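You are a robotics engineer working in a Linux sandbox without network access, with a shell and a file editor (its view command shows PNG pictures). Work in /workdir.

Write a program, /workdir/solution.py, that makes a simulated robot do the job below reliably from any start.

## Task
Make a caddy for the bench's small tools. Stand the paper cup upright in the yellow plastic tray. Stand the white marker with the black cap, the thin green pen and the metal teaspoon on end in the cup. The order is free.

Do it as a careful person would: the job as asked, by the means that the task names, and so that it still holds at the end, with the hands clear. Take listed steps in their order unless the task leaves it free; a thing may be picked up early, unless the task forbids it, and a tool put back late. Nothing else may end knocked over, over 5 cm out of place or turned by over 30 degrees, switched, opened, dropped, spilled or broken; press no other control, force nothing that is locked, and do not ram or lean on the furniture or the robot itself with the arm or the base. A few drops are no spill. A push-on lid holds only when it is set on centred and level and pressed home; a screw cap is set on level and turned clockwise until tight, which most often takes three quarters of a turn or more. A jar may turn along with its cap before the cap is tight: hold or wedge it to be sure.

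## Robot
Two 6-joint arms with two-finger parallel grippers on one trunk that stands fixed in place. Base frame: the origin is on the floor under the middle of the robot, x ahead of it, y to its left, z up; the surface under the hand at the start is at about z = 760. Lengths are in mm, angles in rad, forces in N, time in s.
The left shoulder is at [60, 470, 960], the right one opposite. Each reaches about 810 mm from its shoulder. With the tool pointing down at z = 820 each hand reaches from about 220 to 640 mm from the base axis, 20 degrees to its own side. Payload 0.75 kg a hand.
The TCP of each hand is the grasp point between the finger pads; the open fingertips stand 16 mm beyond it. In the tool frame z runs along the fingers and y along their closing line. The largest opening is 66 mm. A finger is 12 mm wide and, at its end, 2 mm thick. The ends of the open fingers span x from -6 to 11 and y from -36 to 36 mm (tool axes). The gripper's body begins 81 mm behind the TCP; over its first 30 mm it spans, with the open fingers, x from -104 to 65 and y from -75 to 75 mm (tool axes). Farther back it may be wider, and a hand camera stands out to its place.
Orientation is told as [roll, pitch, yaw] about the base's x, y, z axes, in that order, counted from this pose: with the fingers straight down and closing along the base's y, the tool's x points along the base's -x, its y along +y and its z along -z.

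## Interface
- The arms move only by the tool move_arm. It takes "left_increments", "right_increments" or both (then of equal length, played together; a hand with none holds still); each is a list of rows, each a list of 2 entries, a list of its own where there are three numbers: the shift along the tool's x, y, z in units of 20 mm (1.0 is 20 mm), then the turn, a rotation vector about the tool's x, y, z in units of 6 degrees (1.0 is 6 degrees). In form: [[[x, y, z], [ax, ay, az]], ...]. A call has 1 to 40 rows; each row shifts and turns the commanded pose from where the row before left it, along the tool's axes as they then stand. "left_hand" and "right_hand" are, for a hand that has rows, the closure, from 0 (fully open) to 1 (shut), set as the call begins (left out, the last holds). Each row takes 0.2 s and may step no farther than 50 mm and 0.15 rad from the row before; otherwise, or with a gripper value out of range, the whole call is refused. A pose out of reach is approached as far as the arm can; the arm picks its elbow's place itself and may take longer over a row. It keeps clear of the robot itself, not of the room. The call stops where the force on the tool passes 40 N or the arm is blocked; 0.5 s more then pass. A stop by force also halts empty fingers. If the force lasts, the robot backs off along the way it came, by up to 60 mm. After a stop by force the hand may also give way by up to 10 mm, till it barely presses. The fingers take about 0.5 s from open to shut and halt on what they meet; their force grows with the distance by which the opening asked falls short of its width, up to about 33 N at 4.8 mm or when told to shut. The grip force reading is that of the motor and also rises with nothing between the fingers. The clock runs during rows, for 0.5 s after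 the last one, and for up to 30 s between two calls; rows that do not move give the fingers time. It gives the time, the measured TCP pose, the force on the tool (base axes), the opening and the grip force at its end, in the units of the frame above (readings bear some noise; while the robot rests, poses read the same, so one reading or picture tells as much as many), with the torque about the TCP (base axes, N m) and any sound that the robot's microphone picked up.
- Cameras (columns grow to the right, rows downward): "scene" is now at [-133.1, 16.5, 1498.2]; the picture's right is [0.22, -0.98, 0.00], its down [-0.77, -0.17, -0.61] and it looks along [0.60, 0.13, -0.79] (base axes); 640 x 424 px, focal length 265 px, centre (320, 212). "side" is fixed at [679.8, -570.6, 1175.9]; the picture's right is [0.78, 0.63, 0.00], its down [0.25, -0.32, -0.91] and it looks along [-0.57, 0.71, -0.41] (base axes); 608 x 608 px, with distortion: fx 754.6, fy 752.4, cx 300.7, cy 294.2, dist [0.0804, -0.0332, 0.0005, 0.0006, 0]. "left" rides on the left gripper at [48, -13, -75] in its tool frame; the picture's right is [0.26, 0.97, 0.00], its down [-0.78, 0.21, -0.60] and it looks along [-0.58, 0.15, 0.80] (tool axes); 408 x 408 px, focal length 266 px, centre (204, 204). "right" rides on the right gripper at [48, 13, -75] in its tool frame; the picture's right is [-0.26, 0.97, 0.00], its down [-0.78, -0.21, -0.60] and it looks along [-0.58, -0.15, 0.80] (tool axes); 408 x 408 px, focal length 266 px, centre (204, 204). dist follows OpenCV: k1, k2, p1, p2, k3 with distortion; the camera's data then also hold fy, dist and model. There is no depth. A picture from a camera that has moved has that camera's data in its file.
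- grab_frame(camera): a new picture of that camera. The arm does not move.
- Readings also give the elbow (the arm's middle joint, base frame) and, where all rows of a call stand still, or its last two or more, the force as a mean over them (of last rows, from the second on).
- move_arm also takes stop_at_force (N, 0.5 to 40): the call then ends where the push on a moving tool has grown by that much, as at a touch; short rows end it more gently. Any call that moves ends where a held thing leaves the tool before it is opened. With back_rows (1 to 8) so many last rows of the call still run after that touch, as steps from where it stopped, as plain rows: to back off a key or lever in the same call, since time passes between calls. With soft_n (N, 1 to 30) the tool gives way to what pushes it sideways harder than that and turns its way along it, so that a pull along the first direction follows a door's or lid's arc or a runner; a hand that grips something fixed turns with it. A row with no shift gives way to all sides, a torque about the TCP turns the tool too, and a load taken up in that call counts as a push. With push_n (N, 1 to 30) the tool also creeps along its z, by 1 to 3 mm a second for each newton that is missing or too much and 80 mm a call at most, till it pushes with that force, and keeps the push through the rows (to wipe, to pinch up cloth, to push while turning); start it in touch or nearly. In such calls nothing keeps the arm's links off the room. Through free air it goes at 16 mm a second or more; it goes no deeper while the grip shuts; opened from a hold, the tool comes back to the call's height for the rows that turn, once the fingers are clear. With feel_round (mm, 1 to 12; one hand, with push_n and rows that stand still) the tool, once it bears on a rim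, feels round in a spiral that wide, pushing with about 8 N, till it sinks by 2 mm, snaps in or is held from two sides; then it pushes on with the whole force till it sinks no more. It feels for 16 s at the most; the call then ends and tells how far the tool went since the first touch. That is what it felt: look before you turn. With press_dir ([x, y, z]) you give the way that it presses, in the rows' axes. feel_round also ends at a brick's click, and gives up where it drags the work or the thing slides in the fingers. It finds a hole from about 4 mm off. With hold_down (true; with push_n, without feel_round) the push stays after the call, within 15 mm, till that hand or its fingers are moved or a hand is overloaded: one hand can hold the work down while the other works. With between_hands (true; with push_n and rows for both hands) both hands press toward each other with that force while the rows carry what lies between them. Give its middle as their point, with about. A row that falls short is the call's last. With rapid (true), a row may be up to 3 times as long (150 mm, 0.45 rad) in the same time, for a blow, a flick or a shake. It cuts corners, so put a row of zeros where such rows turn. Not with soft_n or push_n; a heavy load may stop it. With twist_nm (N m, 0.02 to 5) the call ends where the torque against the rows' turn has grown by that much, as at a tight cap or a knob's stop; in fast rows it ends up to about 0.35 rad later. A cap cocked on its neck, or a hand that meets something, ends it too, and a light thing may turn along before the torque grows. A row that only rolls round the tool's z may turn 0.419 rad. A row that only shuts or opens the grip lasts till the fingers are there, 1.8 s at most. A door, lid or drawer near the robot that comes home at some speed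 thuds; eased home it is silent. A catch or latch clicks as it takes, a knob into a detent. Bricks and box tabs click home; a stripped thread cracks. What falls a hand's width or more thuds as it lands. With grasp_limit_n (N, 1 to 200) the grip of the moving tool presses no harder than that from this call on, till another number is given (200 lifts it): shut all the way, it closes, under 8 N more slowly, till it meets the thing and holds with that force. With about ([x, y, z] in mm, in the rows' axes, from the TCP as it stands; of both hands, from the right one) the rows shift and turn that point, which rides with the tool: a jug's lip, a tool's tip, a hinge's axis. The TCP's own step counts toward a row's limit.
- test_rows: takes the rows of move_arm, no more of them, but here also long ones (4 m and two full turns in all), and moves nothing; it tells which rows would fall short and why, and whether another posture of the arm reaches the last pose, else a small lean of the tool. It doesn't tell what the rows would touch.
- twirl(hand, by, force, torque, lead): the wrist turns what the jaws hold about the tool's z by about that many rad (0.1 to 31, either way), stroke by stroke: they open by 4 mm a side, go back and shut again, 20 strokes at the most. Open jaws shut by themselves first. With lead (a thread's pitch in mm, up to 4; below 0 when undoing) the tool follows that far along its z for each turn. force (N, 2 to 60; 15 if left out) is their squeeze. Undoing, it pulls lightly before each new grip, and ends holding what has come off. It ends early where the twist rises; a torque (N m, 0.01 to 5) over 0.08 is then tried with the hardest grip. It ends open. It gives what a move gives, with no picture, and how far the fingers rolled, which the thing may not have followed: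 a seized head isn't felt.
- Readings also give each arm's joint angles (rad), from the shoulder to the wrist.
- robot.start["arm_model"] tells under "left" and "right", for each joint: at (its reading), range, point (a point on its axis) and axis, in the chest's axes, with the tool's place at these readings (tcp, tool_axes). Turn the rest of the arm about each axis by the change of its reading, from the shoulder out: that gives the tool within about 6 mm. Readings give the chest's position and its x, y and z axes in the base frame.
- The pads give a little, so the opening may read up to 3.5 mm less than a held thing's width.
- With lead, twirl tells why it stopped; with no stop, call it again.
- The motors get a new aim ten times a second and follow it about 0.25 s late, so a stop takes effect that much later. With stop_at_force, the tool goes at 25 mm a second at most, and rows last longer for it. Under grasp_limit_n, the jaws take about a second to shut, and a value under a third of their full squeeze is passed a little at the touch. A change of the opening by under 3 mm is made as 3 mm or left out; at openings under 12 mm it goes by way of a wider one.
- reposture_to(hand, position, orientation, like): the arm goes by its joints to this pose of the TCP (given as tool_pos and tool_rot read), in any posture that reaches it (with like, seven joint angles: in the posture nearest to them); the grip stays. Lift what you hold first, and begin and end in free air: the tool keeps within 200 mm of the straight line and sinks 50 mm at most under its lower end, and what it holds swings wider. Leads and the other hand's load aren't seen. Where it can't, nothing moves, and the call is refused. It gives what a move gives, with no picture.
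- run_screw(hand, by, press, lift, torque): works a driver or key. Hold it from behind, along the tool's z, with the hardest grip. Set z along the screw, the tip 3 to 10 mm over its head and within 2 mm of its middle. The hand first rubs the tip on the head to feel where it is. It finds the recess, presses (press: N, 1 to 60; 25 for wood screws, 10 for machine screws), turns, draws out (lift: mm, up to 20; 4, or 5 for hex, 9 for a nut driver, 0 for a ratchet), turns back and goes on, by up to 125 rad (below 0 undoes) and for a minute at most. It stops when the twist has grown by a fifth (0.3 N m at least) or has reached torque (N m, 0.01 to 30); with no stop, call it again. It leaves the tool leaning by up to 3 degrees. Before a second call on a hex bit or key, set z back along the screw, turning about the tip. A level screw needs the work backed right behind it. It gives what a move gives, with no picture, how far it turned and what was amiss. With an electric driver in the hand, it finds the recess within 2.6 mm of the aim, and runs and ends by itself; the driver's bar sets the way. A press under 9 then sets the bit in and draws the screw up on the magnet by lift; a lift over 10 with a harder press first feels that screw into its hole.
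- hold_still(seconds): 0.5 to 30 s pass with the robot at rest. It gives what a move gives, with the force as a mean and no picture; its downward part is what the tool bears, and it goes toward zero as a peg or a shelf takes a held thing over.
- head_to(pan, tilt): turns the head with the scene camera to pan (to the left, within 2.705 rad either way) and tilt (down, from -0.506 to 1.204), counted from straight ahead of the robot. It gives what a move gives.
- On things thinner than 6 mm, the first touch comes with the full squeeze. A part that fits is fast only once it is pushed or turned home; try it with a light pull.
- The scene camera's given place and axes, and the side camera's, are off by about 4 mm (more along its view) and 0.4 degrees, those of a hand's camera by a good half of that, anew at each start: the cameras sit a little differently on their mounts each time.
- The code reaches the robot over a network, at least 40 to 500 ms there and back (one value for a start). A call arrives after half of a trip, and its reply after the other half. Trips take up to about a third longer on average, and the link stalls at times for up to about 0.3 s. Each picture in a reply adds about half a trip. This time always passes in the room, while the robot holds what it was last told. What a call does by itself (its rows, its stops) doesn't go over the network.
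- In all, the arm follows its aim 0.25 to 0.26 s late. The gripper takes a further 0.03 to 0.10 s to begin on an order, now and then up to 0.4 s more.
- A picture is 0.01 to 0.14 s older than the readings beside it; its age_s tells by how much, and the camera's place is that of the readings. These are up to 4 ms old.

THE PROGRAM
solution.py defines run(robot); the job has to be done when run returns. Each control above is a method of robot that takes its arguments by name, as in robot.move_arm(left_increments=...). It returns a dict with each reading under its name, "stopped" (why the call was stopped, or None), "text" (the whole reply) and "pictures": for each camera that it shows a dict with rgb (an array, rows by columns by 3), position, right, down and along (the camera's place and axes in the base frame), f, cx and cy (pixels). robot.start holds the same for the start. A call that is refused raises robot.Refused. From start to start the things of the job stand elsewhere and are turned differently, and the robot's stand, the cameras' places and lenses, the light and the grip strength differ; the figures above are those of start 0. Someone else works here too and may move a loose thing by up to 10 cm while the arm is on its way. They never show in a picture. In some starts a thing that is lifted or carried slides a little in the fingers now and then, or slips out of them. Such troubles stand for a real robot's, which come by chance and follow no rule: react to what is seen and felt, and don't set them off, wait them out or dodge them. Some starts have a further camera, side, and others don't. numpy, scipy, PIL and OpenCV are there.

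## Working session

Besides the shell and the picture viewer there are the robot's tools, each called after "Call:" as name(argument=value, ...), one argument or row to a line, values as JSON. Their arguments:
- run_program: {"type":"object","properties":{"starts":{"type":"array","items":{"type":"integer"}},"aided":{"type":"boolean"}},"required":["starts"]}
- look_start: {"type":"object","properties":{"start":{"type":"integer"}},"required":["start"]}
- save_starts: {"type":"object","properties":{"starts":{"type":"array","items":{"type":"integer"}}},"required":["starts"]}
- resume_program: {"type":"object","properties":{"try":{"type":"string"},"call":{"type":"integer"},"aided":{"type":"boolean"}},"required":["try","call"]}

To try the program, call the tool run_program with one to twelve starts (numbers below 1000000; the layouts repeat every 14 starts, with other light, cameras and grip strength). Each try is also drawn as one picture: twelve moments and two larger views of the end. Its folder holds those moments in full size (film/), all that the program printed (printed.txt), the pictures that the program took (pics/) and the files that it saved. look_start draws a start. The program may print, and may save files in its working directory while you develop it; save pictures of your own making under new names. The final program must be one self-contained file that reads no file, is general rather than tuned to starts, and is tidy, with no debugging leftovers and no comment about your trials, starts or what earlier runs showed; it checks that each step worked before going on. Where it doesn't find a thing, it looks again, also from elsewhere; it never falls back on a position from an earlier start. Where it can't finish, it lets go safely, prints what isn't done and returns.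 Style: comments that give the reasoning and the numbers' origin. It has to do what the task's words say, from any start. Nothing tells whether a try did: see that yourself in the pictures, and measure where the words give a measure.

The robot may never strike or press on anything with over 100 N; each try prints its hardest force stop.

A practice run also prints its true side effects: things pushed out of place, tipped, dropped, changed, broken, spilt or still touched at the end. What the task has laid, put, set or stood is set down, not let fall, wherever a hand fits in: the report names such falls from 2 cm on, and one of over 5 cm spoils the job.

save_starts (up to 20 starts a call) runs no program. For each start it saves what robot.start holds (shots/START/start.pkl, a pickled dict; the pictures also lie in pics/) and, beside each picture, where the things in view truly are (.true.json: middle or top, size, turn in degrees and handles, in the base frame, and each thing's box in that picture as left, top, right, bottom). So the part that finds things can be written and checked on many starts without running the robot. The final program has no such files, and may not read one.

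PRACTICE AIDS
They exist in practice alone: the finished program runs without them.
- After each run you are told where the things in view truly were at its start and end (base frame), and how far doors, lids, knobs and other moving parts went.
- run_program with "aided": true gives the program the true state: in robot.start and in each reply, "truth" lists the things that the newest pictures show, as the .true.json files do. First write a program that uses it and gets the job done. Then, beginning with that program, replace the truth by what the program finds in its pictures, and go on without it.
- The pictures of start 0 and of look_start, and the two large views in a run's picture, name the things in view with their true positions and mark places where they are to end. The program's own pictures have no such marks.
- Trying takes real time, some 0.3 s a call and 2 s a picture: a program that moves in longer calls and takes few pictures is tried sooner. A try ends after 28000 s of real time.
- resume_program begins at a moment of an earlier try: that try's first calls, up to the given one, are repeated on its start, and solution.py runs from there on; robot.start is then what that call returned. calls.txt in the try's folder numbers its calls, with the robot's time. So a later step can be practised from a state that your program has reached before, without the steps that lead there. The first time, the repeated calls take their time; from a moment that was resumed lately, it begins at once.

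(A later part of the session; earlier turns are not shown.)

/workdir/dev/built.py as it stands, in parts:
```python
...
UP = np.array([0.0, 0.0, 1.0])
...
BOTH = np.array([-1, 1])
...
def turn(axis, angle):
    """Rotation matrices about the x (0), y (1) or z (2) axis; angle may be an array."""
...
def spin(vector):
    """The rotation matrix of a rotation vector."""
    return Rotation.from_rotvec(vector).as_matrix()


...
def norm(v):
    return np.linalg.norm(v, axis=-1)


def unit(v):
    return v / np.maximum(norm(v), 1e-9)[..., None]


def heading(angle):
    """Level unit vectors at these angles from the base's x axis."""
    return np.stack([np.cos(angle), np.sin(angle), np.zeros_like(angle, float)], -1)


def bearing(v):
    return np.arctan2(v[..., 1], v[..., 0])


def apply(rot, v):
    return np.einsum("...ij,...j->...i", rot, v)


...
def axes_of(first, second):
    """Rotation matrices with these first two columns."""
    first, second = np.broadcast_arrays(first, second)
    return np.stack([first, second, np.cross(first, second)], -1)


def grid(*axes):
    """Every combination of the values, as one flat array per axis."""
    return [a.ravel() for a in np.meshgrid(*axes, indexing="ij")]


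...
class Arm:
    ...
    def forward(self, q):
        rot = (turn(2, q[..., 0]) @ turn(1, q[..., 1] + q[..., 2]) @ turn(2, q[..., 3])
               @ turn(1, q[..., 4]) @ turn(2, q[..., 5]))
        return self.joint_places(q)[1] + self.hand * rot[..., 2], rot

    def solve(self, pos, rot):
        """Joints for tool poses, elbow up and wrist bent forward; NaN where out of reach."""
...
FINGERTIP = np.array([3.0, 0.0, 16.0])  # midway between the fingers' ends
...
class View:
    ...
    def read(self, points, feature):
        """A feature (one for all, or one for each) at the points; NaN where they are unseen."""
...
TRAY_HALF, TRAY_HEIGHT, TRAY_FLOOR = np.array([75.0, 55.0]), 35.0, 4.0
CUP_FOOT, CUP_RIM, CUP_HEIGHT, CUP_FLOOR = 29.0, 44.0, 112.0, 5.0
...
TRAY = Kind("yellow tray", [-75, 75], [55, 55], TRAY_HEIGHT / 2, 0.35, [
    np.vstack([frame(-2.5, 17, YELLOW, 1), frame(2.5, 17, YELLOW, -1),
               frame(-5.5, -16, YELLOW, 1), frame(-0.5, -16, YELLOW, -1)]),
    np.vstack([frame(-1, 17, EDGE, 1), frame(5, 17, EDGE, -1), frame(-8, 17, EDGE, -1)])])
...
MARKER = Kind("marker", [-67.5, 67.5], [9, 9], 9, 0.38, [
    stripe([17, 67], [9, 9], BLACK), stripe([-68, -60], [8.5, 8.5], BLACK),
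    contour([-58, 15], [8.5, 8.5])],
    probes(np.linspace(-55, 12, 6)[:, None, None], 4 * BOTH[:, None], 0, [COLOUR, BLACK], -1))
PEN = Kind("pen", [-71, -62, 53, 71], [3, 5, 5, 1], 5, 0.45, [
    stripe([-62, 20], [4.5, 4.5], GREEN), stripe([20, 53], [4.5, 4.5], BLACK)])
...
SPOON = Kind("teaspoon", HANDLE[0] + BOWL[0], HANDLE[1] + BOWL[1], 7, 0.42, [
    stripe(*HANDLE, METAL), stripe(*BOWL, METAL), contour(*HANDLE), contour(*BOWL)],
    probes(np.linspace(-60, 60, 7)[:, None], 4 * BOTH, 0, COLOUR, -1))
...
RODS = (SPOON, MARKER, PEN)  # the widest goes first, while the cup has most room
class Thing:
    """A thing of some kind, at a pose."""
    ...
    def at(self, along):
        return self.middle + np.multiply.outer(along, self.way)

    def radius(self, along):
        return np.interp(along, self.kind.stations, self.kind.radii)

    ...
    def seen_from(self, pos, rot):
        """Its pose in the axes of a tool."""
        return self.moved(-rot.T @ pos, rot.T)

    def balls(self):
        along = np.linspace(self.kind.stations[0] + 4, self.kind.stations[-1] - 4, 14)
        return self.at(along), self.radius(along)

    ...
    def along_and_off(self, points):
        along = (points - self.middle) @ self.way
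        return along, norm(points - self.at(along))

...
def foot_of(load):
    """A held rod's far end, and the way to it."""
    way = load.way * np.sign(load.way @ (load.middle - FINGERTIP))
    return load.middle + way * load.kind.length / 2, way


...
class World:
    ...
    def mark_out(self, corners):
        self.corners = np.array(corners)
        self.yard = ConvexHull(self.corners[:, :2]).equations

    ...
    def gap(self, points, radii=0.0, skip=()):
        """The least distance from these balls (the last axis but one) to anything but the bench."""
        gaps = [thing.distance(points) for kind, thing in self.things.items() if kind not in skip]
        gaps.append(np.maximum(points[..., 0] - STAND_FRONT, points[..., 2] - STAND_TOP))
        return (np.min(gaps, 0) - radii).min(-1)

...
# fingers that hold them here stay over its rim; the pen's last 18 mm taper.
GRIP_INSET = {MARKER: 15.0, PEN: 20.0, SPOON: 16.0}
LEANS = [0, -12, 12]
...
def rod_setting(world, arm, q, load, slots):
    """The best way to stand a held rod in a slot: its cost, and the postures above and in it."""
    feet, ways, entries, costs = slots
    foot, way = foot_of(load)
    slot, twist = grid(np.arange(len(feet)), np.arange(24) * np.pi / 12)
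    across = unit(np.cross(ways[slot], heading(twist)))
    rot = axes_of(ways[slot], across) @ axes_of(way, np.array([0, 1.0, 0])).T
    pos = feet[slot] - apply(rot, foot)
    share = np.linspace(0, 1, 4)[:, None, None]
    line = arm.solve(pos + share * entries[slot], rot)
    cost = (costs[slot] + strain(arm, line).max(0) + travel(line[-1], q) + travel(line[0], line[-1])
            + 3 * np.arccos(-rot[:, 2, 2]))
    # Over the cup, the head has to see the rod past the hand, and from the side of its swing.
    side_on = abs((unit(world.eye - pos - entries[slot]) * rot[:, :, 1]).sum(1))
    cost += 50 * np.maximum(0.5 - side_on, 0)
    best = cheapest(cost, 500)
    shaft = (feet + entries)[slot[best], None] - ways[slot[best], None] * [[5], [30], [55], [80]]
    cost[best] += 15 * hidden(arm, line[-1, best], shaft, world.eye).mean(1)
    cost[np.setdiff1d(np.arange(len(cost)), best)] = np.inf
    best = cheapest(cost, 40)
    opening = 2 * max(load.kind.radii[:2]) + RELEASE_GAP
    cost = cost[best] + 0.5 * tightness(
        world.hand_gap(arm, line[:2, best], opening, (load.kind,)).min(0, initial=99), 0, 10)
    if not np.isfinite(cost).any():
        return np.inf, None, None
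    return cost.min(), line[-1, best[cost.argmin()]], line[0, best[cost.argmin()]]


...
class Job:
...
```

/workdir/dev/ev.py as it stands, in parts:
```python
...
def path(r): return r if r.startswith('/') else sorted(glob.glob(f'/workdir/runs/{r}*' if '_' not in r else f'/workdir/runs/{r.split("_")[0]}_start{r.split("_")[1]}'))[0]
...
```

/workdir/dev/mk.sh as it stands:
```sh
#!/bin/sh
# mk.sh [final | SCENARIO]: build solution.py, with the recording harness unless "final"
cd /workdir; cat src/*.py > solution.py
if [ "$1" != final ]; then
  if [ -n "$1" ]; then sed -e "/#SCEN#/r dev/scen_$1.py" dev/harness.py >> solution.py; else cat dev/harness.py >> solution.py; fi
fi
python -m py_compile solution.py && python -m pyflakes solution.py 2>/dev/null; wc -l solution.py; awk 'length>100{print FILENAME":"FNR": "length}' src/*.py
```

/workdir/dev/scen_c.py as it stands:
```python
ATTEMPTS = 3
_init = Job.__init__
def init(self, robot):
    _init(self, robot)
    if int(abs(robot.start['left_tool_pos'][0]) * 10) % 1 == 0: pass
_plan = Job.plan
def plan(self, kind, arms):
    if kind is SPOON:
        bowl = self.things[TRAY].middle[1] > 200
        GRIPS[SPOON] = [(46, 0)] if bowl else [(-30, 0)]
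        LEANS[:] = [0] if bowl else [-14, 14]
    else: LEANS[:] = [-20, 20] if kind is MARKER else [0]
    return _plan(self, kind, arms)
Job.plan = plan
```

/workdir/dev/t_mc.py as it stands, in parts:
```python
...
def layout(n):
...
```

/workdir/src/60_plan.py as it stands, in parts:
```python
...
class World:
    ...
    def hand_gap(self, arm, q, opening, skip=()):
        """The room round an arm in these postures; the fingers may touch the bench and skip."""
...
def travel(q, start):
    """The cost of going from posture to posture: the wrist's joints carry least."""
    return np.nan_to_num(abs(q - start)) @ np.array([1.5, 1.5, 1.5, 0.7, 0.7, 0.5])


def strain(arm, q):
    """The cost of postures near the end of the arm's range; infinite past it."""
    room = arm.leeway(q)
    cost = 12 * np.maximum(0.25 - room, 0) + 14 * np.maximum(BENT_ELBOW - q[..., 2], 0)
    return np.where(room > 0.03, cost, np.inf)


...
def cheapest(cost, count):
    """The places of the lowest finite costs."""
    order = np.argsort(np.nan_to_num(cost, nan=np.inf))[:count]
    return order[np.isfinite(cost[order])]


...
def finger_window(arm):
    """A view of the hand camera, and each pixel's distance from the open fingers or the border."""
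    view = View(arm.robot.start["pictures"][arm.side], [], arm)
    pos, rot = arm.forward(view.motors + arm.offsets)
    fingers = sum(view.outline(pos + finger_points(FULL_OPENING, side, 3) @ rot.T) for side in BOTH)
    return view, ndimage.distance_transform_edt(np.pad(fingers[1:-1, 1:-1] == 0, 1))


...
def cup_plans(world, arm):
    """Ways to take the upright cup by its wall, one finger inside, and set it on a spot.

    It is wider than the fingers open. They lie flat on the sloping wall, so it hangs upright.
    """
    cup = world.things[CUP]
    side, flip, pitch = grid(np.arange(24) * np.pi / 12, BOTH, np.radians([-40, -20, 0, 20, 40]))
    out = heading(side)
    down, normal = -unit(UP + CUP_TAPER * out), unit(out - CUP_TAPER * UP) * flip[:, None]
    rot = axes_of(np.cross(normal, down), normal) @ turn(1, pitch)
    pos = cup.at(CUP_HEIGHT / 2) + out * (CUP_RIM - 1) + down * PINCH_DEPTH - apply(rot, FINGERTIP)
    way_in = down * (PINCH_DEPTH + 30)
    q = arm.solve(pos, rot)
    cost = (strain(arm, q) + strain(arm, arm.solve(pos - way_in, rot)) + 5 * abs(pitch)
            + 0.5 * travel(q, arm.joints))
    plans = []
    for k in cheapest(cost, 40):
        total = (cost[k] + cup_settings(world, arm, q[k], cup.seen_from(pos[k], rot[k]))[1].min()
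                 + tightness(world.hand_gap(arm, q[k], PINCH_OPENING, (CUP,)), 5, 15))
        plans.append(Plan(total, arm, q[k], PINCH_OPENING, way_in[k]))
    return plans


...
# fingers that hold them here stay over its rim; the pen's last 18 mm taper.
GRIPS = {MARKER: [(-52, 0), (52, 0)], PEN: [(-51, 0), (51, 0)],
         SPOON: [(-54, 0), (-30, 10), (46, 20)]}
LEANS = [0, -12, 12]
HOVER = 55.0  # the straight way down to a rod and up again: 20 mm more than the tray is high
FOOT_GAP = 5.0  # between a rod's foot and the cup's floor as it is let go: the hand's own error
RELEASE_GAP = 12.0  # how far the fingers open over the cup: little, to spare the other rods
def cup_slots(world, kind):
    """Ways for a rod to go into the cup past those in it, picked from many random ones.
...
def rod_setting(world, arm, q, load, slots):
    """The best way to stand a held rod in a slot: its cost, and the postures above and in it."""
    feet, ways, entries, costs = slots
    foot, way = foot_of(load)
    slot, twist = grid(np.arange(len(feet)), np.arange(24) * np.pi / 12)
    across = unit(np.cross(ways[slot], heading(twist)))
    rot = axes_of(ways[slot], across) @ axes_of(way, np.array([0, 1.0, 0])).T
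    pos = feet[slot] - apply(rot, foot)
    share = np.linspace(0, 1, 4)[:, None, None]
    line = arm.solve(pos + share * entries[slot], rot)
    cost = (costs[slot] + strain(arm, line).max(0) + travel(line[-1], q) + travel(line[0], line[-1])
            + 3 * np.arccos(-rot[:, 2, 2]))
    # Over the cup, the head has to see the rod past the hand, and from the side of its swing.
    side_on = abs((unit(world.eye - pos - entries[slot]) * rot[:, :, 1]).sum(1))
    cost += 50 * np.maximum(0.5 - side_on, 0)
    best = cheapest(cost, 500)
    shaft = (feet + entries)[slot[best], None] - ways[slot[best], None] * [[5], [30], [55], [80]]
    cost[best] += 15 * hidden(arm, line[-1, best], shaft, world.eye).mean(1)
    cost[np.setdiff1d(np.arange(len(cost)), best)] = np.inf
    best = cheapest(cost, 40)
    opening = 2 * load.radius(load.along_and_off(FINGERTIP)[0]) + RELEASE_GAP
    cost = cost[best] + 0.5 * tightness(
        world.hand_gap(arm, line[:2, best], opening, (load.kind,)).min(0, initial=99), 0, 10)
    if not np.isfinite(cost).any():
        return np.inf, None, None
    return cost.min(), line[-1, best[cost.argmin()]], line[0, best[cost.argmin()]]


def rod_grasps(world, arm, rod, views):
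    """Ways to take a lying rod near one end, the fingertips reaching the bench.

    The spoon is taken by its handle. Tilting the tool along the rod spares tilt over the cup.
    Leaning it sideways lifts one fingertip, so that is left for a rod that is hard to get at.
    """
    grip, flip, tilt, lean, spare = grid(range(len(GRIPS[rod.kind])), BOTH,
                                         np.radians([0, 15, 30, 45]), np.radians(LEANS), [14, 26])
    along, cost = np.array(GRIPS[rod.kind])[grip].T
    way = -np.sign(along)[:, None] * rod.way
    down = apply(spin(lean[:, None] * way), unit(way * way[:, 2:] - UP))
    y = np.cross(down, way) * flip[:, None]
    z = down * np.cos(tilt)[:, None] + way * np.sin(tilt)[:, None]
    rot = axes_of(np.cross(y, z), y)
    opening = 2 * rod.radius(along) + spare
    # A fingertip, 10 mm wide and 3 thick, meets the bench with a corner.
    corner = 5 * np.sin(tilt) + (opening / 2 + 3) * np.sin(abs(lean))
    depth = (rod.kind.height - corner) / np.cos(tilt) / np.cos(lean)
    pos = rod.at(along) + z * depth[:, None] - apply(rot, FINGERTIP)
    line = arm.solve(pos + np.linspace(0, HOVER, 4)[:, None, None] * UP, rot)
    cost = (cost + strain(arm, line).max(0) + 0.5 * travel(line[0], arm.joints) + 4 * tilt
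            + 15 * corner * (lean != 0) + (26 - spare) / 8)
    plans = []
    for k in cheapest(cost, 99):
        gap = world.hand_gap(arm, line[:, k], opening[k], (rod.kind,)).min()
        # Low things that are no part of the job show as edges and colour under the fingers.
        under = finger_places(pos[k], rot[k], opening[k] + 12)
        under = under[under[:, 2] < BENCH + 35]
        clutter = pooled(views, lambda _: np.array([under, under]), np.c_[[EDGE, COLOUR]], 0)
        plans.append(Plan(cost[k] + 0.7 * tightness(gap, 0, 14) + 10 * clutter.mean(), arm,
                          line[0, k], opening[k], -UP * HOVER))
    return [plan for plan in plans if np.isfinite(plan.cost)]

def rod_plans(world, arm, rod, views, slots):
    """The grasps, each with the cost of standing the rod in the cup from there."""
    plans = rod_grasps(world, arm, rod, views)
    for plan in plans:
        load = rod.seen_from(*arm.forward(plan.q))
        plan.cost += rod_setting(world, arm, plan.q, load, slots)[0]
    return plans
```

Call:
run_program(
  starts=[1,3],
  aided=true,
)

```text
start 1: the program ran to its end; ended at 437 s after 202 calls; force stops 0; side effects: paper cup tipped; picture: runs/024_start1/film.png
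truly, at the start (base frame, mm): paper cup middle [410.0, 0.0, 816.0], turned 43.0 degrees; tester tray top [398.0, 226.0, 764.0], turned 176.0 degrees; marker pen middle [483.0, 399.0, 769.0], turned -87.0 degrees; paper cup top [410.0, 0.0, 765.0], turned 43.0 degrees; pen middle [352.0, 403.0, 765.0], turned 132.0 degrees; teaspoon middle [291.0, -23.0, 767.0], turned 106.0 degrees; tray for opened packs middle [398.0, 226.0, 777.0], turned 176.0 degrees; tasting dish middle [570.0, 250.0, 775.0], turned -90.0 degrees; sponge middle [570.0, 30.0, 776.0]; stock card middle [570.0, 440.0, 760.0], turned -87.0 degrees; tasting dish middle [570.0, 150.0, 775.0], turned -90.0 degrees; ink pad middle [700.0, 370.0, 768.0], turned -90.0 degrees; microfibre cloth middle [579.0, -199.0, 773.0], its own corners [[589.0, -130.0, 763.0], [658.0, -226.0, 774.0], [585.0, -313.0, 778.0], [465.0, -152.0, 763.0]], 56% lying open; rubber stamp middle [700.0, 505.0, 799.0], turned -90.0 degrees
truly, at the end (base frame, mm): paper cup middle [395.0, 337.0, 801.0], turned 53.0 degrees; tester tray top [398.0, 226.0, 764.0], turned 176.0 degrees; marker pen middle [477.0, 399.0, 768.0], turned -86.0 degrees; paper cup top [345.0, 337.0, 790.0], turned 53.0 degrees; pen middle [352.0, 403.0, 765.0], turned 132.0 degrees; teaspoon middle [465.0, 351.0, 777.0], turned -8.0 degrees
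truly, parts that move: relish carton front flap turns from 0 (shut) to 150 (open) degrees: -0 at the start, -0 to -0 on the way, -0 at the end; clear key slides from 0 (shut) to 3 (open) mm: -0 at the start, -0 to -0 on the way, -0 at the end; print key slides from 0 (shut) to 3 (open) mm: -0 at the start, -0 to -0 on the way, -0 at the end; spray bottle trigger turns from 0 (shut) to 20 (open) degrees: -0 at the start, -0 to -0 on the way, -0 at the end; right stock cupboard door turns from 0 (shut) to 108 (open) degrees: 0 at the start, 0 to 0 on the way, 0 at the end; power switch slides from 0 (shut) to 10 (open) mm: 10 at the start, 10 to 10 on the way, 10 at the end; label printer hood turns from 0 (shut) to 100 (open) degrees: -0 at the start, -0 to -0 on the way, -0 at the end; check scale tare button slides from 0 (shut) to 2 (open) mm: -0 at the start, -0 to -0 on the way, -0 at the end
the paper cup is not where it was expected
the paper cup cannot be found
Not done: the paper cup was not seen in its place.
Not done: the teaspoon was not seen in its place.
Not done: the marker was not seen in its place.
Not done: the pen was not seen in its place.
cpu 25

start 3: the program ran to its end; ended at 354 s after 168 calls; force stops 0; side effects: none; picture: runs/024_start3/film.png
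truly, at the start (base frame, mm): paper cup middle [433.0, -62.0, 816.0], turned -100.0 degrees; tester tray top [391.0, 161.0, 764.0], turned -111.0 degrees; marker pen middle [468.0, 424.0, 769.0], turned -145.0 degrees; paper cup top [433.0, -62.0, 765.0], turned -100.0 degrees; pen middle [349.0, 411.0, 765.0], turned -120.0 degrees; teaspoon middle [353.0, -11.0, 767.0], turned 89.0 degrees; tray for opened packs middle [391.0, 161.0, 777.0], turned -111.0 degrees; sponge middle [570.0, 30.0, 776.0]; microfibre cloth middle [579.0, -199.0, 773.0], its own corners [[589.0, -130.0, 763.0], [658.0, -226.0, 774.0], [585.0, -313.0, 778.0], [465.0, -152.0, 763.0]], 56% lying open; tasting dish middle [570.0, 150.0, 775.0], turned -90.0 degrees; stock card middle [570.0, 440.0, 760.0], turned -87.0 degrees; tasting dish middle [570.0, 250.0, 775.0], turned -90.0 degrees; ink pad middle [700.0, 370.0, 768.0], turned -90.0 degrees; rubber stamp middle [700.0, 505.0, 799.0], turned -90.0 degrees
truly, at the end (base frame, mm): paper cup middle [389.0, 155.0, 820.0], turned -22.0 degrees; tester tray top [391.0, 161.0, 764.0], turned -111.0 degrees; marker pen middle [399.0, 146.0, 833.0], turned -87.0 degrees; paper cup top [389.0, 155.0, 769.0], turned -22.0 degrees; pen middle [374.0, 150.0, 832.0], turned -115.0 degrees; teaspoon middle [379.0, 140.0, 834.0], turned 59.0 degrees
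truly, parts that move: relish carton front flap turns from 0 (shut) to 150 (open) degrees: -0 at the start, -0 to -0 on the way, -0 at the end; right stock cupboard door turns from 0 (shut) to 108 (open) degrees: 0 at the start, 0 to 0 on the way, 0 at the end; left stock cupboard door turns from 0 (shut) to 108 (open) degrees: 0 at the start, 0 to 0 on the way, 0 at the end
cpu 25
```

```bash
cd /workdir/dev; python ev.py 024_1 66 105 -v -p | cut -c1-220; python ev.py 024_3 66 100 | cut -c1-200
```

```text
66 l t187 (384,181,973) op 65.7 F0.1 
67 PIC left
  >> judge_cup  paper  (412,224,820) e(16,-2,-1) t90 s0.00;
  << judge_cup  yellow (411,222,778) e(13,-4,0) t0 s0.58; paper  (409,224,820) e(13,-2,-1) t90 s0.58; 
  >> stand_rod teaspoon
  << plan teaspoon cost 13.7 left op 54.53333333333333
68 l t196 (296,0,860) op 65.7 F0.0 
69 l t198 (297,-10,860) op 65.7 F0.1 
70 PIC left
  << locate teaspoon left teaspo (301,-23,767) e(10,0,0) t0 s0.68; 
  << plan teaspoon cost 12.1 left op 54.53333333333333
71 l t201 (284,43,829) op 65.7 F0.0 
72 l t203 (282,44,830) op 53.9 F0.1 
73 PIC left
74 l t205 (282,41,792) op 53.9 F0.1 
75 l t206 (283,42,791) op 53.9 F0.0 
76 PIC left
77 l t208 (284,43,779) op 53.9 F0.1 
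78 l t209 (284,43,778) op 53.9 F0.0 
79 l t210 (284,43,776) op 53.9 F0.2 
80 l t212 (284,44,774) op 53.9 F0.0 
81 l t213 (284,44,773) op 53.9 F0.0 
82 l t214 (284,44,773) op 53.9 F0.1 
83 l t215 (284,44,773) op 53.9 F0.1 
84 l t216 (284,44,773) op 53.9 F0.0 
85 l t218 (284,43,773) op 27.3 F33.6 
86 l t221 (285,44,828) op 27.3 F32.7 teaspo->(293,-22,823) y105 t1 
87 PIC scene
88 l t226 (405,258,1053) op 27.3 F33.0 teaspo->(399,247,995) y64 t76 
89 PIC scene
90 l t228 (416,251,1054) op 27.3 F33.1 teaspo->(402,232,1000) y48 t67 
91 l t229 (416,252,1054) op 27.3 F33.2 
92 PIC scene
93 l t235 (409,252,902) op 27.3 F32.9 teaspo->(393,230,843) y43 t67 
94 l t237 (409,252,902) op 39.4 F0.1 paper ->(408,239,826) y164 t16 teaspo->(414,247,835) y42 t48 
  << let_go left teaspo (413,231,843) e(-1,-16,8) t76 s0.63; 
95 l t239 (401,234,932) op 39.4 F0.1 paper ->(395,337,801) y53 t77 marker->(477,399,768) y-86 t36 teaspo->(465,351,777) y-8 t11 
96 l t240 (399,231,970) op 39.4 F0.1 
97 l t249 (384,183,973) op 39.4 F0.0 
98 l t250 (384,183,973) op 39.4 F0.1 
99 l t252 (384,183,973) op 66.0 F0.0 
100 PIC left
101 l t255 (412,245,990) op 66.0 F0.2 
102 PIC left
103 l t260 (383,226,991) op 66.0 F0.1 
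104 PIC left
   TROUBLE judge_cup  the paper cup is not where it was expected
   TROUBLE inspect_rod teaspoon the paper cup is not where it was expected
   TROUBLE stand_rod teaspoon the paper cup is not where it was expected
105 l t261 (382,226,989) op 66.0 F0.1 
  >> move_cup 
  >> judge_cup  paper  (398,157,820) e(10,0,-1) t90 s0.00;
  << judge_cup  yellow (399,154,778) e(8,-7,0) t0 s0.58; paper  (396,151,820) e(8,-6,-1) t90 s0.58; 
  >> stand_rod teaspoon
  << plan teaspoon cost 72.3 left op 22.025974025974026
  << locate teaspoon left teaspo (358,-13,767) e(5,-2,0) t0 s0.75; 
  << plan teaspoon cost 71.2 left op 22.025974025974026
70 l t180 (361,-25,833) op 20.7 F0.0 
82 l t194 (360,-21,779) op 6.1 F27.9 
83 l t196 (360,-21,830) op 6.1 F27.8 teaspo->(352,-10,819) y90 t0 
85 l t204 (386,159,1049) op 6.1 F28.1 teaspo->(373,148,1003) y64 t75 
86 l t205 (389,158,1048) op 6.1 F28.7 teaspo->(375,147,1003) y66 t75 
89 l t212 (406,157,900) op 6.1 F27.9 paper ->(391,158,818) y-24 t2 teaspo->(387,149,853) y66 t75 
90 l t213 (406,157,899) op 18.0 F0.0 paper ->(389,159,818) y-22 t2 teaspo->(382,143,834) y61 t67 
  << let_go left teaspo (395,142,846) e(13,-1,12) t74 s0.75; 
91 l t215 (414,179,921) op 18.4 F0.0 paper ->(391,158,820) y-21 t0 
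94 l t223 (348,218,1012) op 65.6 F0.1 
  << judge_cup  yellow (399,154,778) e(8,-7,0) t0 s0.54; paper  (400,149,820) e(9,-9,0) t90 s0.55; 
  << inspect_rod teaspoon teaspo (386,118,837) e(4,-25,3) t78 s0.41; 
  >> stand_rod marker
  << plan marker cost 109.3 left op 32.0
```

```bash
cd /workdir; cp /tmp/src_v022/60_plan.py /tmp/old60.py; python - <<'EOF'
p='src/60_plan.py'; s=open(p).read()
s=s.replace("GRIPS = {MARKER: [(-52, 0), (52, 0)], PEN: [(-51, 0), (51, 0)],\n         SPOON: [(-54, 0), (-30, 10), (46, 20)]}","GRIP_INSET = {MARKER: 15.0, PEN: 20.0, SPOON: 16.0}")
s=s.replace("LEANS = [0, -12, 12]\n","LEANS = [0, -14, 14]  # degrees: sideways, this takes the gripper's body 25 mm from a neighbour\n")
old=s[s.index('def rod_grasps'):s.index('    plans = []\n    for k in cheapest(cost, 99)')]
new='''def rod_grasps(world, arm, rod, views):
    """Ways to take a lying rod near one end, the fingertips reaching the bench.

    The spoon is taken by its handle: bowl up, it is top-heavy enough to tip the cup. Tilting the
    tool along the rod spares tilt over the cup. Leaning it sideways lifts one fingertip off the
    bench, so that is left for a rod that is hard to get at.
    """
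    end, flip, tilt, lean, spare = grid([-1] if rod.kind is SPOON else BOTH, BOTH,
                                        np.radians([0, 15, 30, 45]), np.radians(LEANS), [14, 26])
    way = -end[:, None] * rod.way
    down = apply(spin(lean[:, None] * way), unit(way * way[:, 2:] - UP))
    y = np.cross(down, way) * flip[:, None]
    z = down * np.cos(tilt)[:, None] + way * np.sin(tilt)[:, None]
    rot = axes_of(np.cross(y, z), y)
    opening = 2 * max(rod.kind.radii[:2]) + spare
    # A fingertip, 10 mm wide and 3 thick, meets the bench with a corner.
    lifted = (opening / 2 + 3) * np.sin(abs(lean))
    depth = (rod.kind.height - 5 * np.sin(tilt) - lifted) / np.cos(tilt) / np.cos(lean)
    # The spoon's handle rises toward its bowl; its end is too flat for a lifted fingertip.
    inset = GRIP_INSET[rod.kind] + 16 * (rod.kind is SPOON) * (lean != 0)
    pos = rod.at(end * (rod.kind.length / 2 - inset)) + z * depth[:, None] - apply(rot, FINGERTIP)
    line = arm.solve(pos + np.linspace(0, HOVER, 4)[:, None, None] * UP, rot)
    cost = (strain(arm, line).max(0) + 0.5 * travel(line[0], arm.joints) + 4 * tilt + 8 * lifted
            + (26 - spare) / 8)
'''
s=s.replace(old,new)
s=s.replace("    opening = 2 * load.radius(load.along_and_off(FINGERTIP)[0]) + RELEASE_GAP\n","    opening = 2 * max(load.kind.radii[:2]) + RELEASE_GAP\n")
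open(p,'w').write(s)
open('dev/scen_c.py','w').write('''ATTEMPTS = 3
_plan = Job.plan
def plan(self, kind, arms):
    LEANS[:] = [-14, 14] if kind is SPOON else [0]
    return _plan(self, kind, arms)
Job.plan = plan
''')
EOF
cat > /tmp/h.py <<'EOF'
import sys; sys.path.insert(0,'/workdir/dev')
from t_mc import *
import built
for n in range(14):
    A,w=layout(n); V=finger_window(A[0])[0]; out=[]
    for kind,leans in ((SPOON,[0]),(SPOON,[-14,14]),(MARKER,[0]),(PEN,[0])):
        if kind not in w.things: continue
        built.LEANS[:]=leans; slots=cup_slots(w,kind); rod=w.things[kind]
        p=min([p for a in A for p in rod_plans(w,a,rod,[V],slots)],key=lambda p:p.cost)
        load=rod.seen_from(*p.arm.forward(p.q)); c,ab,ins=rod_setting(w,p.arm,p.q,load,slots)
        out.append(f"{kind.name[:3]}{leans[-1]} c{p.cost:.0f} gap{w.hand_gap(p.arm,ins,2*max(kind.radii[:2])+12,(kind,)):.0f} reach{norm(foot_of(load)[0]-FINGERTIP):.0f}")
    print(n,' | '.join(out))
EOF
cd dev; OMP_NUM_THREADS=1 python /tmp/h.py;  OMP_NUM_THREADS=1 python t_mc.py tmp | grep -v " 0/.* worst [0-9] "
```

```text
0 tea0 c13 gap10 reach124 | tea14 c46 gap1 reach108 | mar0 c18 gap11 reach118 | pen0 c11 gap9 reach122
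1 tea0 c22 gap6 reach121 | tea14 c54 gap0 reach107 | mar0 c13 gap10 reach118 | pen0 c11 gap9 reach122
2 tea0 c12 gap10 reach124 | tea14 c41 gap11 reach107 | mar0 c11 gap9 reach118 | pen0 c12 gap13 reach121
3 tea0 c16 gap12 reach123 | tea14 c46 gap10 reach107 | mar0 c11 gap8 reach120 | pen0 c12 gap9 reach122
4 tea0 c12 gap10 reach124 | tea14 c43 gap7 reach107 | mar0 c12 gap10 reach118 | pen0 c11 gap9 reach122
5 tea0 c17 gap8 reach123 | tea14 c48 gap10 reach107 | mar0 c12 gap8 reach120 | pen0 c10 gap10 reach121
6 tea0 c24 gap10 reach124 | tea14 c46 gap6 reach107 | mar0 c11 gap8 reach120 | pen0 c13 gap10 reach121
7 tea0 c12 gap12 reach123 | tea14 c42 gap9 reach107 | mar0 c11 gap10 reach118 | pen0 c12 gap9 reach122
8 tea0 c12 gap13 reach124 | tea14 c45 gap6 reach107 | mar0 c13 gap8 reach120 | pen0 c15 gap10 reach121
9 tea0 c21 gap10 reach124 | tea14 c51 gap2 reach108 | mar0 c12 gap8 reach120 | pen0 c12 gap9 reach122
10 tea0 c13 gap14 reach121 | tea14 c41 gap11 reach107 | mar0 c12 gap10 reach118 | pen0 c12 gap10 reach121
11 tea0 c13 gap14 reach123 | tea14 c42 gap9 reach107 | mar0 c12 gap10 reach118 | pen0 c11 gap9 reach122
12 tea0 c12 gap11 reach124 | tea14 c43 gap7 reach107 | mar0 c11 gap12 reach118 | pen0 c12 gap10 reach121
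13 tea0 c12 gap10 reach123 | tea14 c42 gap12 reach107 | mar0 c13 gap11 reach118 | pen0 c11 gap11 reach121
0 tea 2/8 worst 33 0s [([288.0, -21.0], 94), ([270.0, -11.0], 110)]
1 tea 0/16 worst 10 0s []
2 mar 0/15 worst 42 0s []
6 pen 0/7 worst 11 0s []
7 tea 1/7 worst 9 0s [([333.0, 118.0], 85)]
9 pen 0/13 worst 36 0s []
10 tea 0/16 worst 45 0s []
10 mar 0/14 worst 47 0s []
11 tea 0/15 worst 39 0s []
13 tea 0/9 worst 41 0s []
```

```bash
cd /workdir; python - <<'EOF'
p='src/60_plan.py'; s=open(p).read()
s=s.replace('''    foot, way = foot_of(load)
    slot, twist =''','''    foot, way = foot_of(load)
    # What is held too short for the fingers to stay over the rim is let go that much higher.
    foot = foot + way * max(CUP_HEIGHT + 4 - norm(foot - FINGERTIP), 0)
    slot, twist =''')
s=s.replace("np.radians([0, 15, 30, 45]), np.radians(LEANS), [14, 26])","np.radians(TILTS), np.radians(LEANS), [14, 26])")
s=s.replace("LEANS = [0","TILTS = [-15, 0, 15, 30, 45]\nLEANS = [0").replace("5 * np.sin(tilt) - lifted","5 * np.sin(abs(tilt)) - lifted").replace("+ 4 * tilt + 8 * lifted\n            + (26","+ 4 * tilt + 8 * lifted\n            + 20 * (tilt < 0) + (26")
open(p,'w').write(s)
EOF
cd dev; OMP_NUM_THREADS=1 python /tmp/h.py | cut -c1-62;  OMP_NUM_THREADS=1 python t_mc.py t | grep -v " 0/.* worst [0-9] "
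```

```text
0 tea0 c13 gap10 reach124 | tea14 c44 gap7 reach108 | mar0 c18
1 tea0 c22 gap6 reach121 | tea14 c52 gap7 reach108 | mar0 c13 
2 tea0 c12 gap10 reach124 | tea14 c41 gap14 reach107 | mar0 c1
3 tea0 c16 gap12 reach123 | tea14 c45 gap13 reach107 | mar0 c1
4 tea0 c12 gap10 reach124 | tea14 c42 gap11 reach107 | mar0 c1
5 tea0 c17 gap8 reach123 | tea14 c48 gap13 reach107 | mar0 c12
6 tea0 c24 gap10 reach124 | tea14 c44 gap14 reach107 | mar0 c1
7 tea0 c12 gap12 reach123 | tea14 c41 gap14 reach107 | mar0 c1
8 tea0 c12 gap13 reach124 | tea14 c43 gap14 reach107 | mar0 c1
9 tea0 c21 gap10 reach124 | tea14 c49 gap7 reach108 | mar0 c12
10 tea0 c13 gap14 reach121 | tea14 c41 gap14 reach107 | mar0 c
11 tea0 c13 gap14 reach123 | tea14 c42 gap13 reach107 | mar0 c
12 tea0 c12 gap11 reach124 | tea14 c41 gap12 reach107 | mar0 c
13 tea0 c12 gap10 reach123 | tea14 c41 gap11 reach107 | mar0 c
0 tea 2/8 worst 33 0s [([288.0, -21.0], 94), ([270.0, -11.0], 110)]
1 tea 0/16 worst 10 0s []
7 tea 0/7 worst 31 0s []
10 tea 0/16 worst 45 0s []
11 tea 0/15 worst 39 0s []
13 tea 0/9 worst 41 0s []
```

```bash
cd /workdir/dev; cat > /tmp/i.py <<'EOF'
import sys; sys.path.insert(0,'/workdir/dev')
from t_mc import *
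import built
# random drops of each rod between its home and the tray, any yaw
def one(n):
    A,w=layout(n); V=finger_window(A[0])[0]; rng=np.random.default_rng(n); res={}
    for kind in RODS:
        if kind not in w.things: continue
        home=w.things[kind]; slots=cup_slots(w,kind); k=0
        while k<12:
            s=rng.uniform(0,0.7); rod=Thing(kind,home.middle+s*(w.things[TRAY].middle-home.middle)*[1,1,0]+rng.normal(size=3)*[30,30,0],heading(bearing(home.way)+rng.normal()*0.8)); m,r=rod.balls()
            loc=(m-w.things[TRAY].middle)@turn(2,bearing(w.things[TRAY].way))
            if w.gap(m,r,(kind,))<1 or m[:,0].min()<190 or (abs(loc[:,:2])<TRAY_HALF).all(1).any(): continue
            k+=1; w.things[kind]=rod; w.mark_out([*w.c0,rod.middle])
            for name,T,L in (('old',[0,15,30,45],[0]),('lean',[0,15,30,45],[0,-14,14]),('lean+neg',[-15,0,15,30,45],[0,-14,14]),('lean24',[-15,0,15,30,45],[0,-14,14,-24,24])):
                built.TILTS[:]=T; built.LEANS[:]=L
                ok=any(np.isfinite(rod_setting(w,arm,p.q,rod.seen_from(*arm.forward(p.q)),slots)[0]) for arm in A for p in sorted(rod_grasps(w,arm,rod,[V]),key=lambda p:p.cost)[:6])
                res[kind.name,name]=res.get((kind.name,name),0)+(not ok)
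        w.things[kind]=home
    return res
with mp.Pool(2) as p:
    R=p.map(one,range(14))
for k in R[0]: print(k,sum(r.get(k,0) for r in R),'of 168')
EOF
time OMP_NUM_THREADS=1 python /tmp/i.py
```

```text
('teaspoon', 'old') 17 of 168
('teaspoon', 'lean') 1 of 168
('teaspoon', 'lean+neg') 1 of 168
('teaspoon', 'lean24') 0 of 168
('marker', 'old') 2 of 168
('marker', 'lean') 1 of 168
('marker', 'lean+neg') 0 of 168
('marker', 'lean24') 0 of 168
('pen', 'old') 4 of 168
('pen', 'lean') 1 of 168
('pen', 'lean+neg') 1 of 168
('pen', 'lean24') 1 of 168
real	1m15.865s
user	2m12.850s
sys	0m1.044s
```

```bash
cd /workdir; python - <<'EOF'
p='src/60_plan.py'; s=open(p).read()
s=s.replace("np.radians(TILTS), np.radians(LEANS), [14, 26])","np.radians([0, 15, 30, 45]), np.radians(LEANS), [14, 26])")
s=s.replace("TILTS = [-15, 0, 15, 30, 45]\n","").replace("5 * np.sin(abs(tilt)) - lifted","5 * np.sin(tilt) - lifted").replace("            + 20 * (tilt < 0) + (26","            + (26")
open(p,'w').write(s)
EOF
sh dev/mk.sh c
```

```text
1911 solution.py
```

Call:
run_program(
  starts=[0,9,11,13],
  aided=true,
)

```text
start 0: the program ran to its end; ended at 467 s after 217 calls; force stops 1, the hardest at 44 N; side effects: none; picture: runs/025_start0/film.png
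truly, at the start (base frame, mm): paper cup middle [390.0, -163.0, 816.0], turned 26.0 degrees; tester tray top [380.0, 50.0, 764.0], turned -90.0 degrees; marker pen middle [370.0, 143.0, 769.0], turned -4.0 degrees; paper cup top [390.0, -163.0, 765.0], turned 26.0 degrees; pen middle [305.0, 258.0, 765.0], turned 42.0 degrees; teaspoon middle [251.0, -58.0, 767.0], turned -89.0 degrees; tray for opened packs middle [380.0, 50.0, 777.0], turned -90.0 degrees; tasting dish middle [520.0, 100.0, 775.0], turned -90.0 degrees; tasting dish middle [520.0, 0.0, 775.0], turned -90.0 degrees; stock card middle [520.0, 290.0, 760.0], turned -87.0 degrees; sponge middle [520.0, -120.0, 776.0]; ink pad middle [650.0, 220.0, 768.0], turned -90.0 degrees
truly, at the end (base frame, mm): paper cup middle [384.0, 46.0, 820.0], turned -94.0 degrees; tester tray top [380.0, 50.0, 764.0], turned -90.0 degrees; marker pen middle [379.0, 53.0, 833.0], turned -87.0 degrees; paper cup top [384.0, 46.0, 769.0], turned -94.0 degrees; pen middle [401.0, 52.0, 833.0], turned 74.0 degrees; teaspoon middle [380.0, 63.0, 830.0], turned -35.0 degrees; mint dip lid middle [537.0, 842.0, 858.0], turned -58.0 degrees; mint dip jar middle [537.0, 842.0, 814.0], turned -58.0 degrees
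truly, parts that move: check scale tare button slides from 0 (shut) to 2 (open) mm: -0 at the start, -0 to -0 on the way, -0 at the end; relish carton front flap turns from 0 (shut) to 150 (open) degrees: -0 at the start, -0 to -0 on the way, -0 at the end; spray bottle trigger turns from 0 (shut) to 20 (open) degrees: -0 at the start, -0 to -0 on the way, -0 at the end; relish carton back flap turns from 0 (shut) to 150 (open) degrees: -0 at the start, -0 to -0 on the way, -0 at the end; clear key slides from 0 (shut) to 3 (open) mm: -0 at the start, -0 to -0 on the way, -0 at the end
the marker is not in the hand
stopped in row 1 (left hand): the force on the tool passed its limit at 44 N (the readings are from after the stop)
cpu 34

start 9: the program ran to its end; ended at 469 s after 213 calls; force stops 0; side effects: none; picture: runs/025_start9/film.png
truly, at the start (base frame, mm): paper cup middle [425.0, -35.0, 816.0], turned 15.0 degrees; tester tray top [394.0, 223.0, 764.0], turned -110.0 degrees; marker pen middle [396.0, 412.0, 769.0], turned 3.0 degrees; paper cup top [425.0, -35.0, 765.0], turned 15.0 degrees; pen middle [334.0, 479.0, 765.0], turned 18.0 degrees; teaspoon middle [290.0, -1.0, 767.0], turned 116.0 degrees; sponge middle [570.0, 30.0, 776.0]; tray for opened packs middle [394.0, 223.0, 777.0], turned -110.0 degrees; tasting dish middle [570.0, 150.0, 775.0], turned -90.0 degrees; microfibre cloth middle [579.0, -199.0, 773.0], its own corners [[589.0, -130.0, 763.0], [658.0, -226.0, 774.0], [585.0, -313.0, 778.0], [465.0, -152.0, 763.0]], 56% lying open; tasting dish middle [570.0, 250.0, 775.0], turned -90.0 degrees; stock card middle [570.0, 440.0, 760.0], turned -87.0 degrees
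truly, at the end (base frame, mm): paper cup middle [388.0, 221.0, 820.0], turned 130.0 degrees; tester tray top [394.0, 223.0, 764.0], turned -110.0 degrees; marker pen middle [376.0, 209.0, 835.0], turned -120.0 degrees; paper cup top [388.0, 221.0, 769.0], turned 130.0 degrees; pen middle [417.0, 225.0, 839.0], turned -26.0 degrees; teaspoon middle [387.0, 200.0, 835.0], turned 38.0 degrees
truly, parts that move: clear key slides from 0 (shut) to 3 (open) mm: -0 at the start, -0 to -0 on the way, -0 at the end; print key slides from 0 (shut) to 3 (open) mm: -0 at the start, -0 to -0 on the way, -0 at the end; relish carton front flap turns from 0 (shut) to 150 (open) degrees: -0 at the start, -0 to -0 on the way, -0 at the end; spray bottle trigger turns from 0 (shut) to 20 (open) degrees: -0 at the start, -0 to -0 on the way, -0 at the end; right stock cupboard door turns from 0 (shut) to 108 (open) degrees: 0 at the start, 0 to 0 on the way, 0 at the end; left stock cupboard door turns from 0 (shut) to 108 (open) degrees: 0 at the start, 0 to 0 on the way, 0 at the end; label printer hood turns from 0 (shut) to 100 (open) degrees: -0 at the start, -0 to -0 on the way, -0 at the end
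stopped in row 5 (left hand): the held thing left the tool
cpu 35

start 11: the program ran to its end; ended at 527 s after 235 calls; force stops 0; side effects: none; picture: runs/025_start11/film.png
truly, at the start (base frame, mm): paper cup middle [386.0, 60.0, 816.0], turned -98.0 degrees; tester tray top [375.0, 213.0, 764.0], turned -179.0 degrees; marker pen middle [422.0, 395.0, 769.0], turned -96.0 degrees; paper cup top [386.0, 60.0, 765.0], turned -98.0 degrees; pen middle [361.0, 504.0, 765.0], turned 95.0 degrees; teaspoon middle [287.0, -32.0, 767.0], turned -83.0 degrees; tray for opened packs middle [375.0, 213.0, 777.0], turned -179.0 degrees; sponge middle [520.0, 80.0, 776.0]; tasting dish middle [520.0, 200.0, 775.0], turned -90.0 degrees; stock card middle [520.0, 490.0, 760.0], turned -87.0 degrees; tasting dish middle [520.0, 300.0, 775.0], turned -90.0 degrees; microfibre cloth middle [529.0, -149.0, 773.0], its own corners [[539.0, -80.0, 763.0], [608.0, -176.0, 774.0], [535.0, -263.0, 778.0], [415.0, -102.0, 763.0]], 56% lying open; ink pad middle [650.0, 420.0, 768.0], turned -90.0 degrees; rubber stamp middle [650.0, 555.0, 799.0], turned -90.0 degrees
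truly, at the end (base frame, mm): paper cup middle [372.0, 213.0, 820.0], turned 10.0 degrees; tester tray top [375.0, 213.0, 764.0], turned -179.0 degrees; marker pen middle [367.0, 194.0, 836.0], turned -65.0 degrees; paper cup top [372.0, 213.0, 769.0], turned 10.0 degrees; pen middle [386.0, 199.0, 835.0], turned 122.0 degrees; teaspoon middle [265.0, -41.0, 767.0], turned -74.0 degrees
truly, parts that move: relish carton front flap turns from 0 (shut) to 150 (open) degrees: -0 at the start, -0 to -0 on the way, -0 at the end; relish carton back flap turns from 0 (shut) to 150 (open) degrees: -0 at the start, -0 to -0 on the way, -0 at the end; clear key slides from 0 (shut) to 3 (open) mm: -0 at the start, -0 to -0 on the way, -0 at the end; print key slides from 0 (shut) to 3 (open) mm: -0 at the start, -0 to -0 on the way, -0 at the end; label printer hood turns from 0 (shut) to 100 (open) degrees: -0 at the start, -0 to -0 on the way, -0 at the end; spray bottle trigger turns from 0 (shut) to 20 (open) degrees: -0 at the start, -0 to -0 on the way, -0 at the end; right stock cupboard door turns from 0 (shut) to 108 (open) degrees: 0 at the start, 0 to 0 on the way, 0 at the end
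the paper cup has been moved
the teaspoon is not in the hand
the teaspoon is not in the hand
stopped in row 3 (left hand): the held thing left the tool
Not done: the teaspoon was not seen in its place.
cpu 34

start 13: the program ran to its end; ended at 425 s after 209 calls; force stops 0; side effects: none; picture: runs/025_start13/film.png
truly, at the start (base frame, mm): paper cup middle [441.0, -196.0, 816.0], turned 34.0 degrees; tester tray top [430.0, 0.0, 764.0], turned -90.0 degrees; marker pen middle [498.0, 182.0, 769.0], turned 90.0 degrees; paper cup top [441.0, -196.0, 765.0], turned 34.0 degrees; pen middle [312.0, 232.0, 765.0], turned 27.0 degrees; teaspoon middle [304.0, -67.0, 767.0], turned 81.0 degrees; tray for opened packs middle [430.0, 0.0, 777.0], turned -90.0 degrees; stock card middle [570.0, 240.0, 760.0], turned -87.0 degrees; tasting dish middle [570.0, 50.0, 775.0], turned -90.0 degrees; sponge middle [570.0, -170.0, 776.0]; tasting dish middle [570.0, -50.0, 775.0], turned -90.0 degrees; ink pad middle [700.0, 170.0, 768.0], turned -90.0 degrees; rubber stamp middle [700.0, 305.0, 799.0], turned -90.0 degrees; microfibre cloth middle [579.0, -399.0, 773.0], its own corners [[589.0, -330.0, 763.0], [658.0, -426.0, 774.0], [585.0, -513.0, 778.0], [465.0, -352.0, 763.0]], 56% lying open
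truly, at the end (base frame, mm): paper cup middle [430.0, -1.0, 820.0], turned 48.0 degrees; tester tray top [430.0, 0.0, 764.0], turned -90.0 degrees; marker pen middle [429.0, -22.0, 836.0], turned -55.0 degrees; paper cup top [430.0, -1.0, 769.0], turned 48.0 degrees; pen middle [453.0, 8.0, 838.0], turned 45.0 degrees; teaspoon middle [431.0, 20.0, 834.0], turned -65.0 degrees
truly, parts that move: relish carton front flap turns from 0 (shut) to 150 (open) degrees: -0 at the start, -0 to -0 on the way, -0 at the end; clear key slides from 0 (shut) to 3 (open) mm: -0 at the start, -0 to -0 on the way, -0 at the end; print key slides from 0 (shut) to 3 (open) mm: -0 at the start, -0 to -0 on the way, -0 at the end; power switch slides from 0 (shut) to 10 (open) mm: 10 at the start, 10 to 10 on the way, 10 at the end; label printer hood turns from 0 (shut) to 100 (open) degrees: -0 at the start, -0 to -0 on the way, -0 at the end; spray bottle trigger turns from 0 (shut) to 20 (open) degrees: -0 at the start, -0 to -0 on the way, -0 at the end; relish carton right flap turns from 0 (shut) to 150 (open) degrees: -0 at the start, -0 to -0 on the way, -0 at the end; relish carton back flap turns from 0 (shut) to 150 (open) degrees: -0 at the start, -0 to -0 on the way, -0 at the end
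the teaspoon is not in the hand
cpu 33
```

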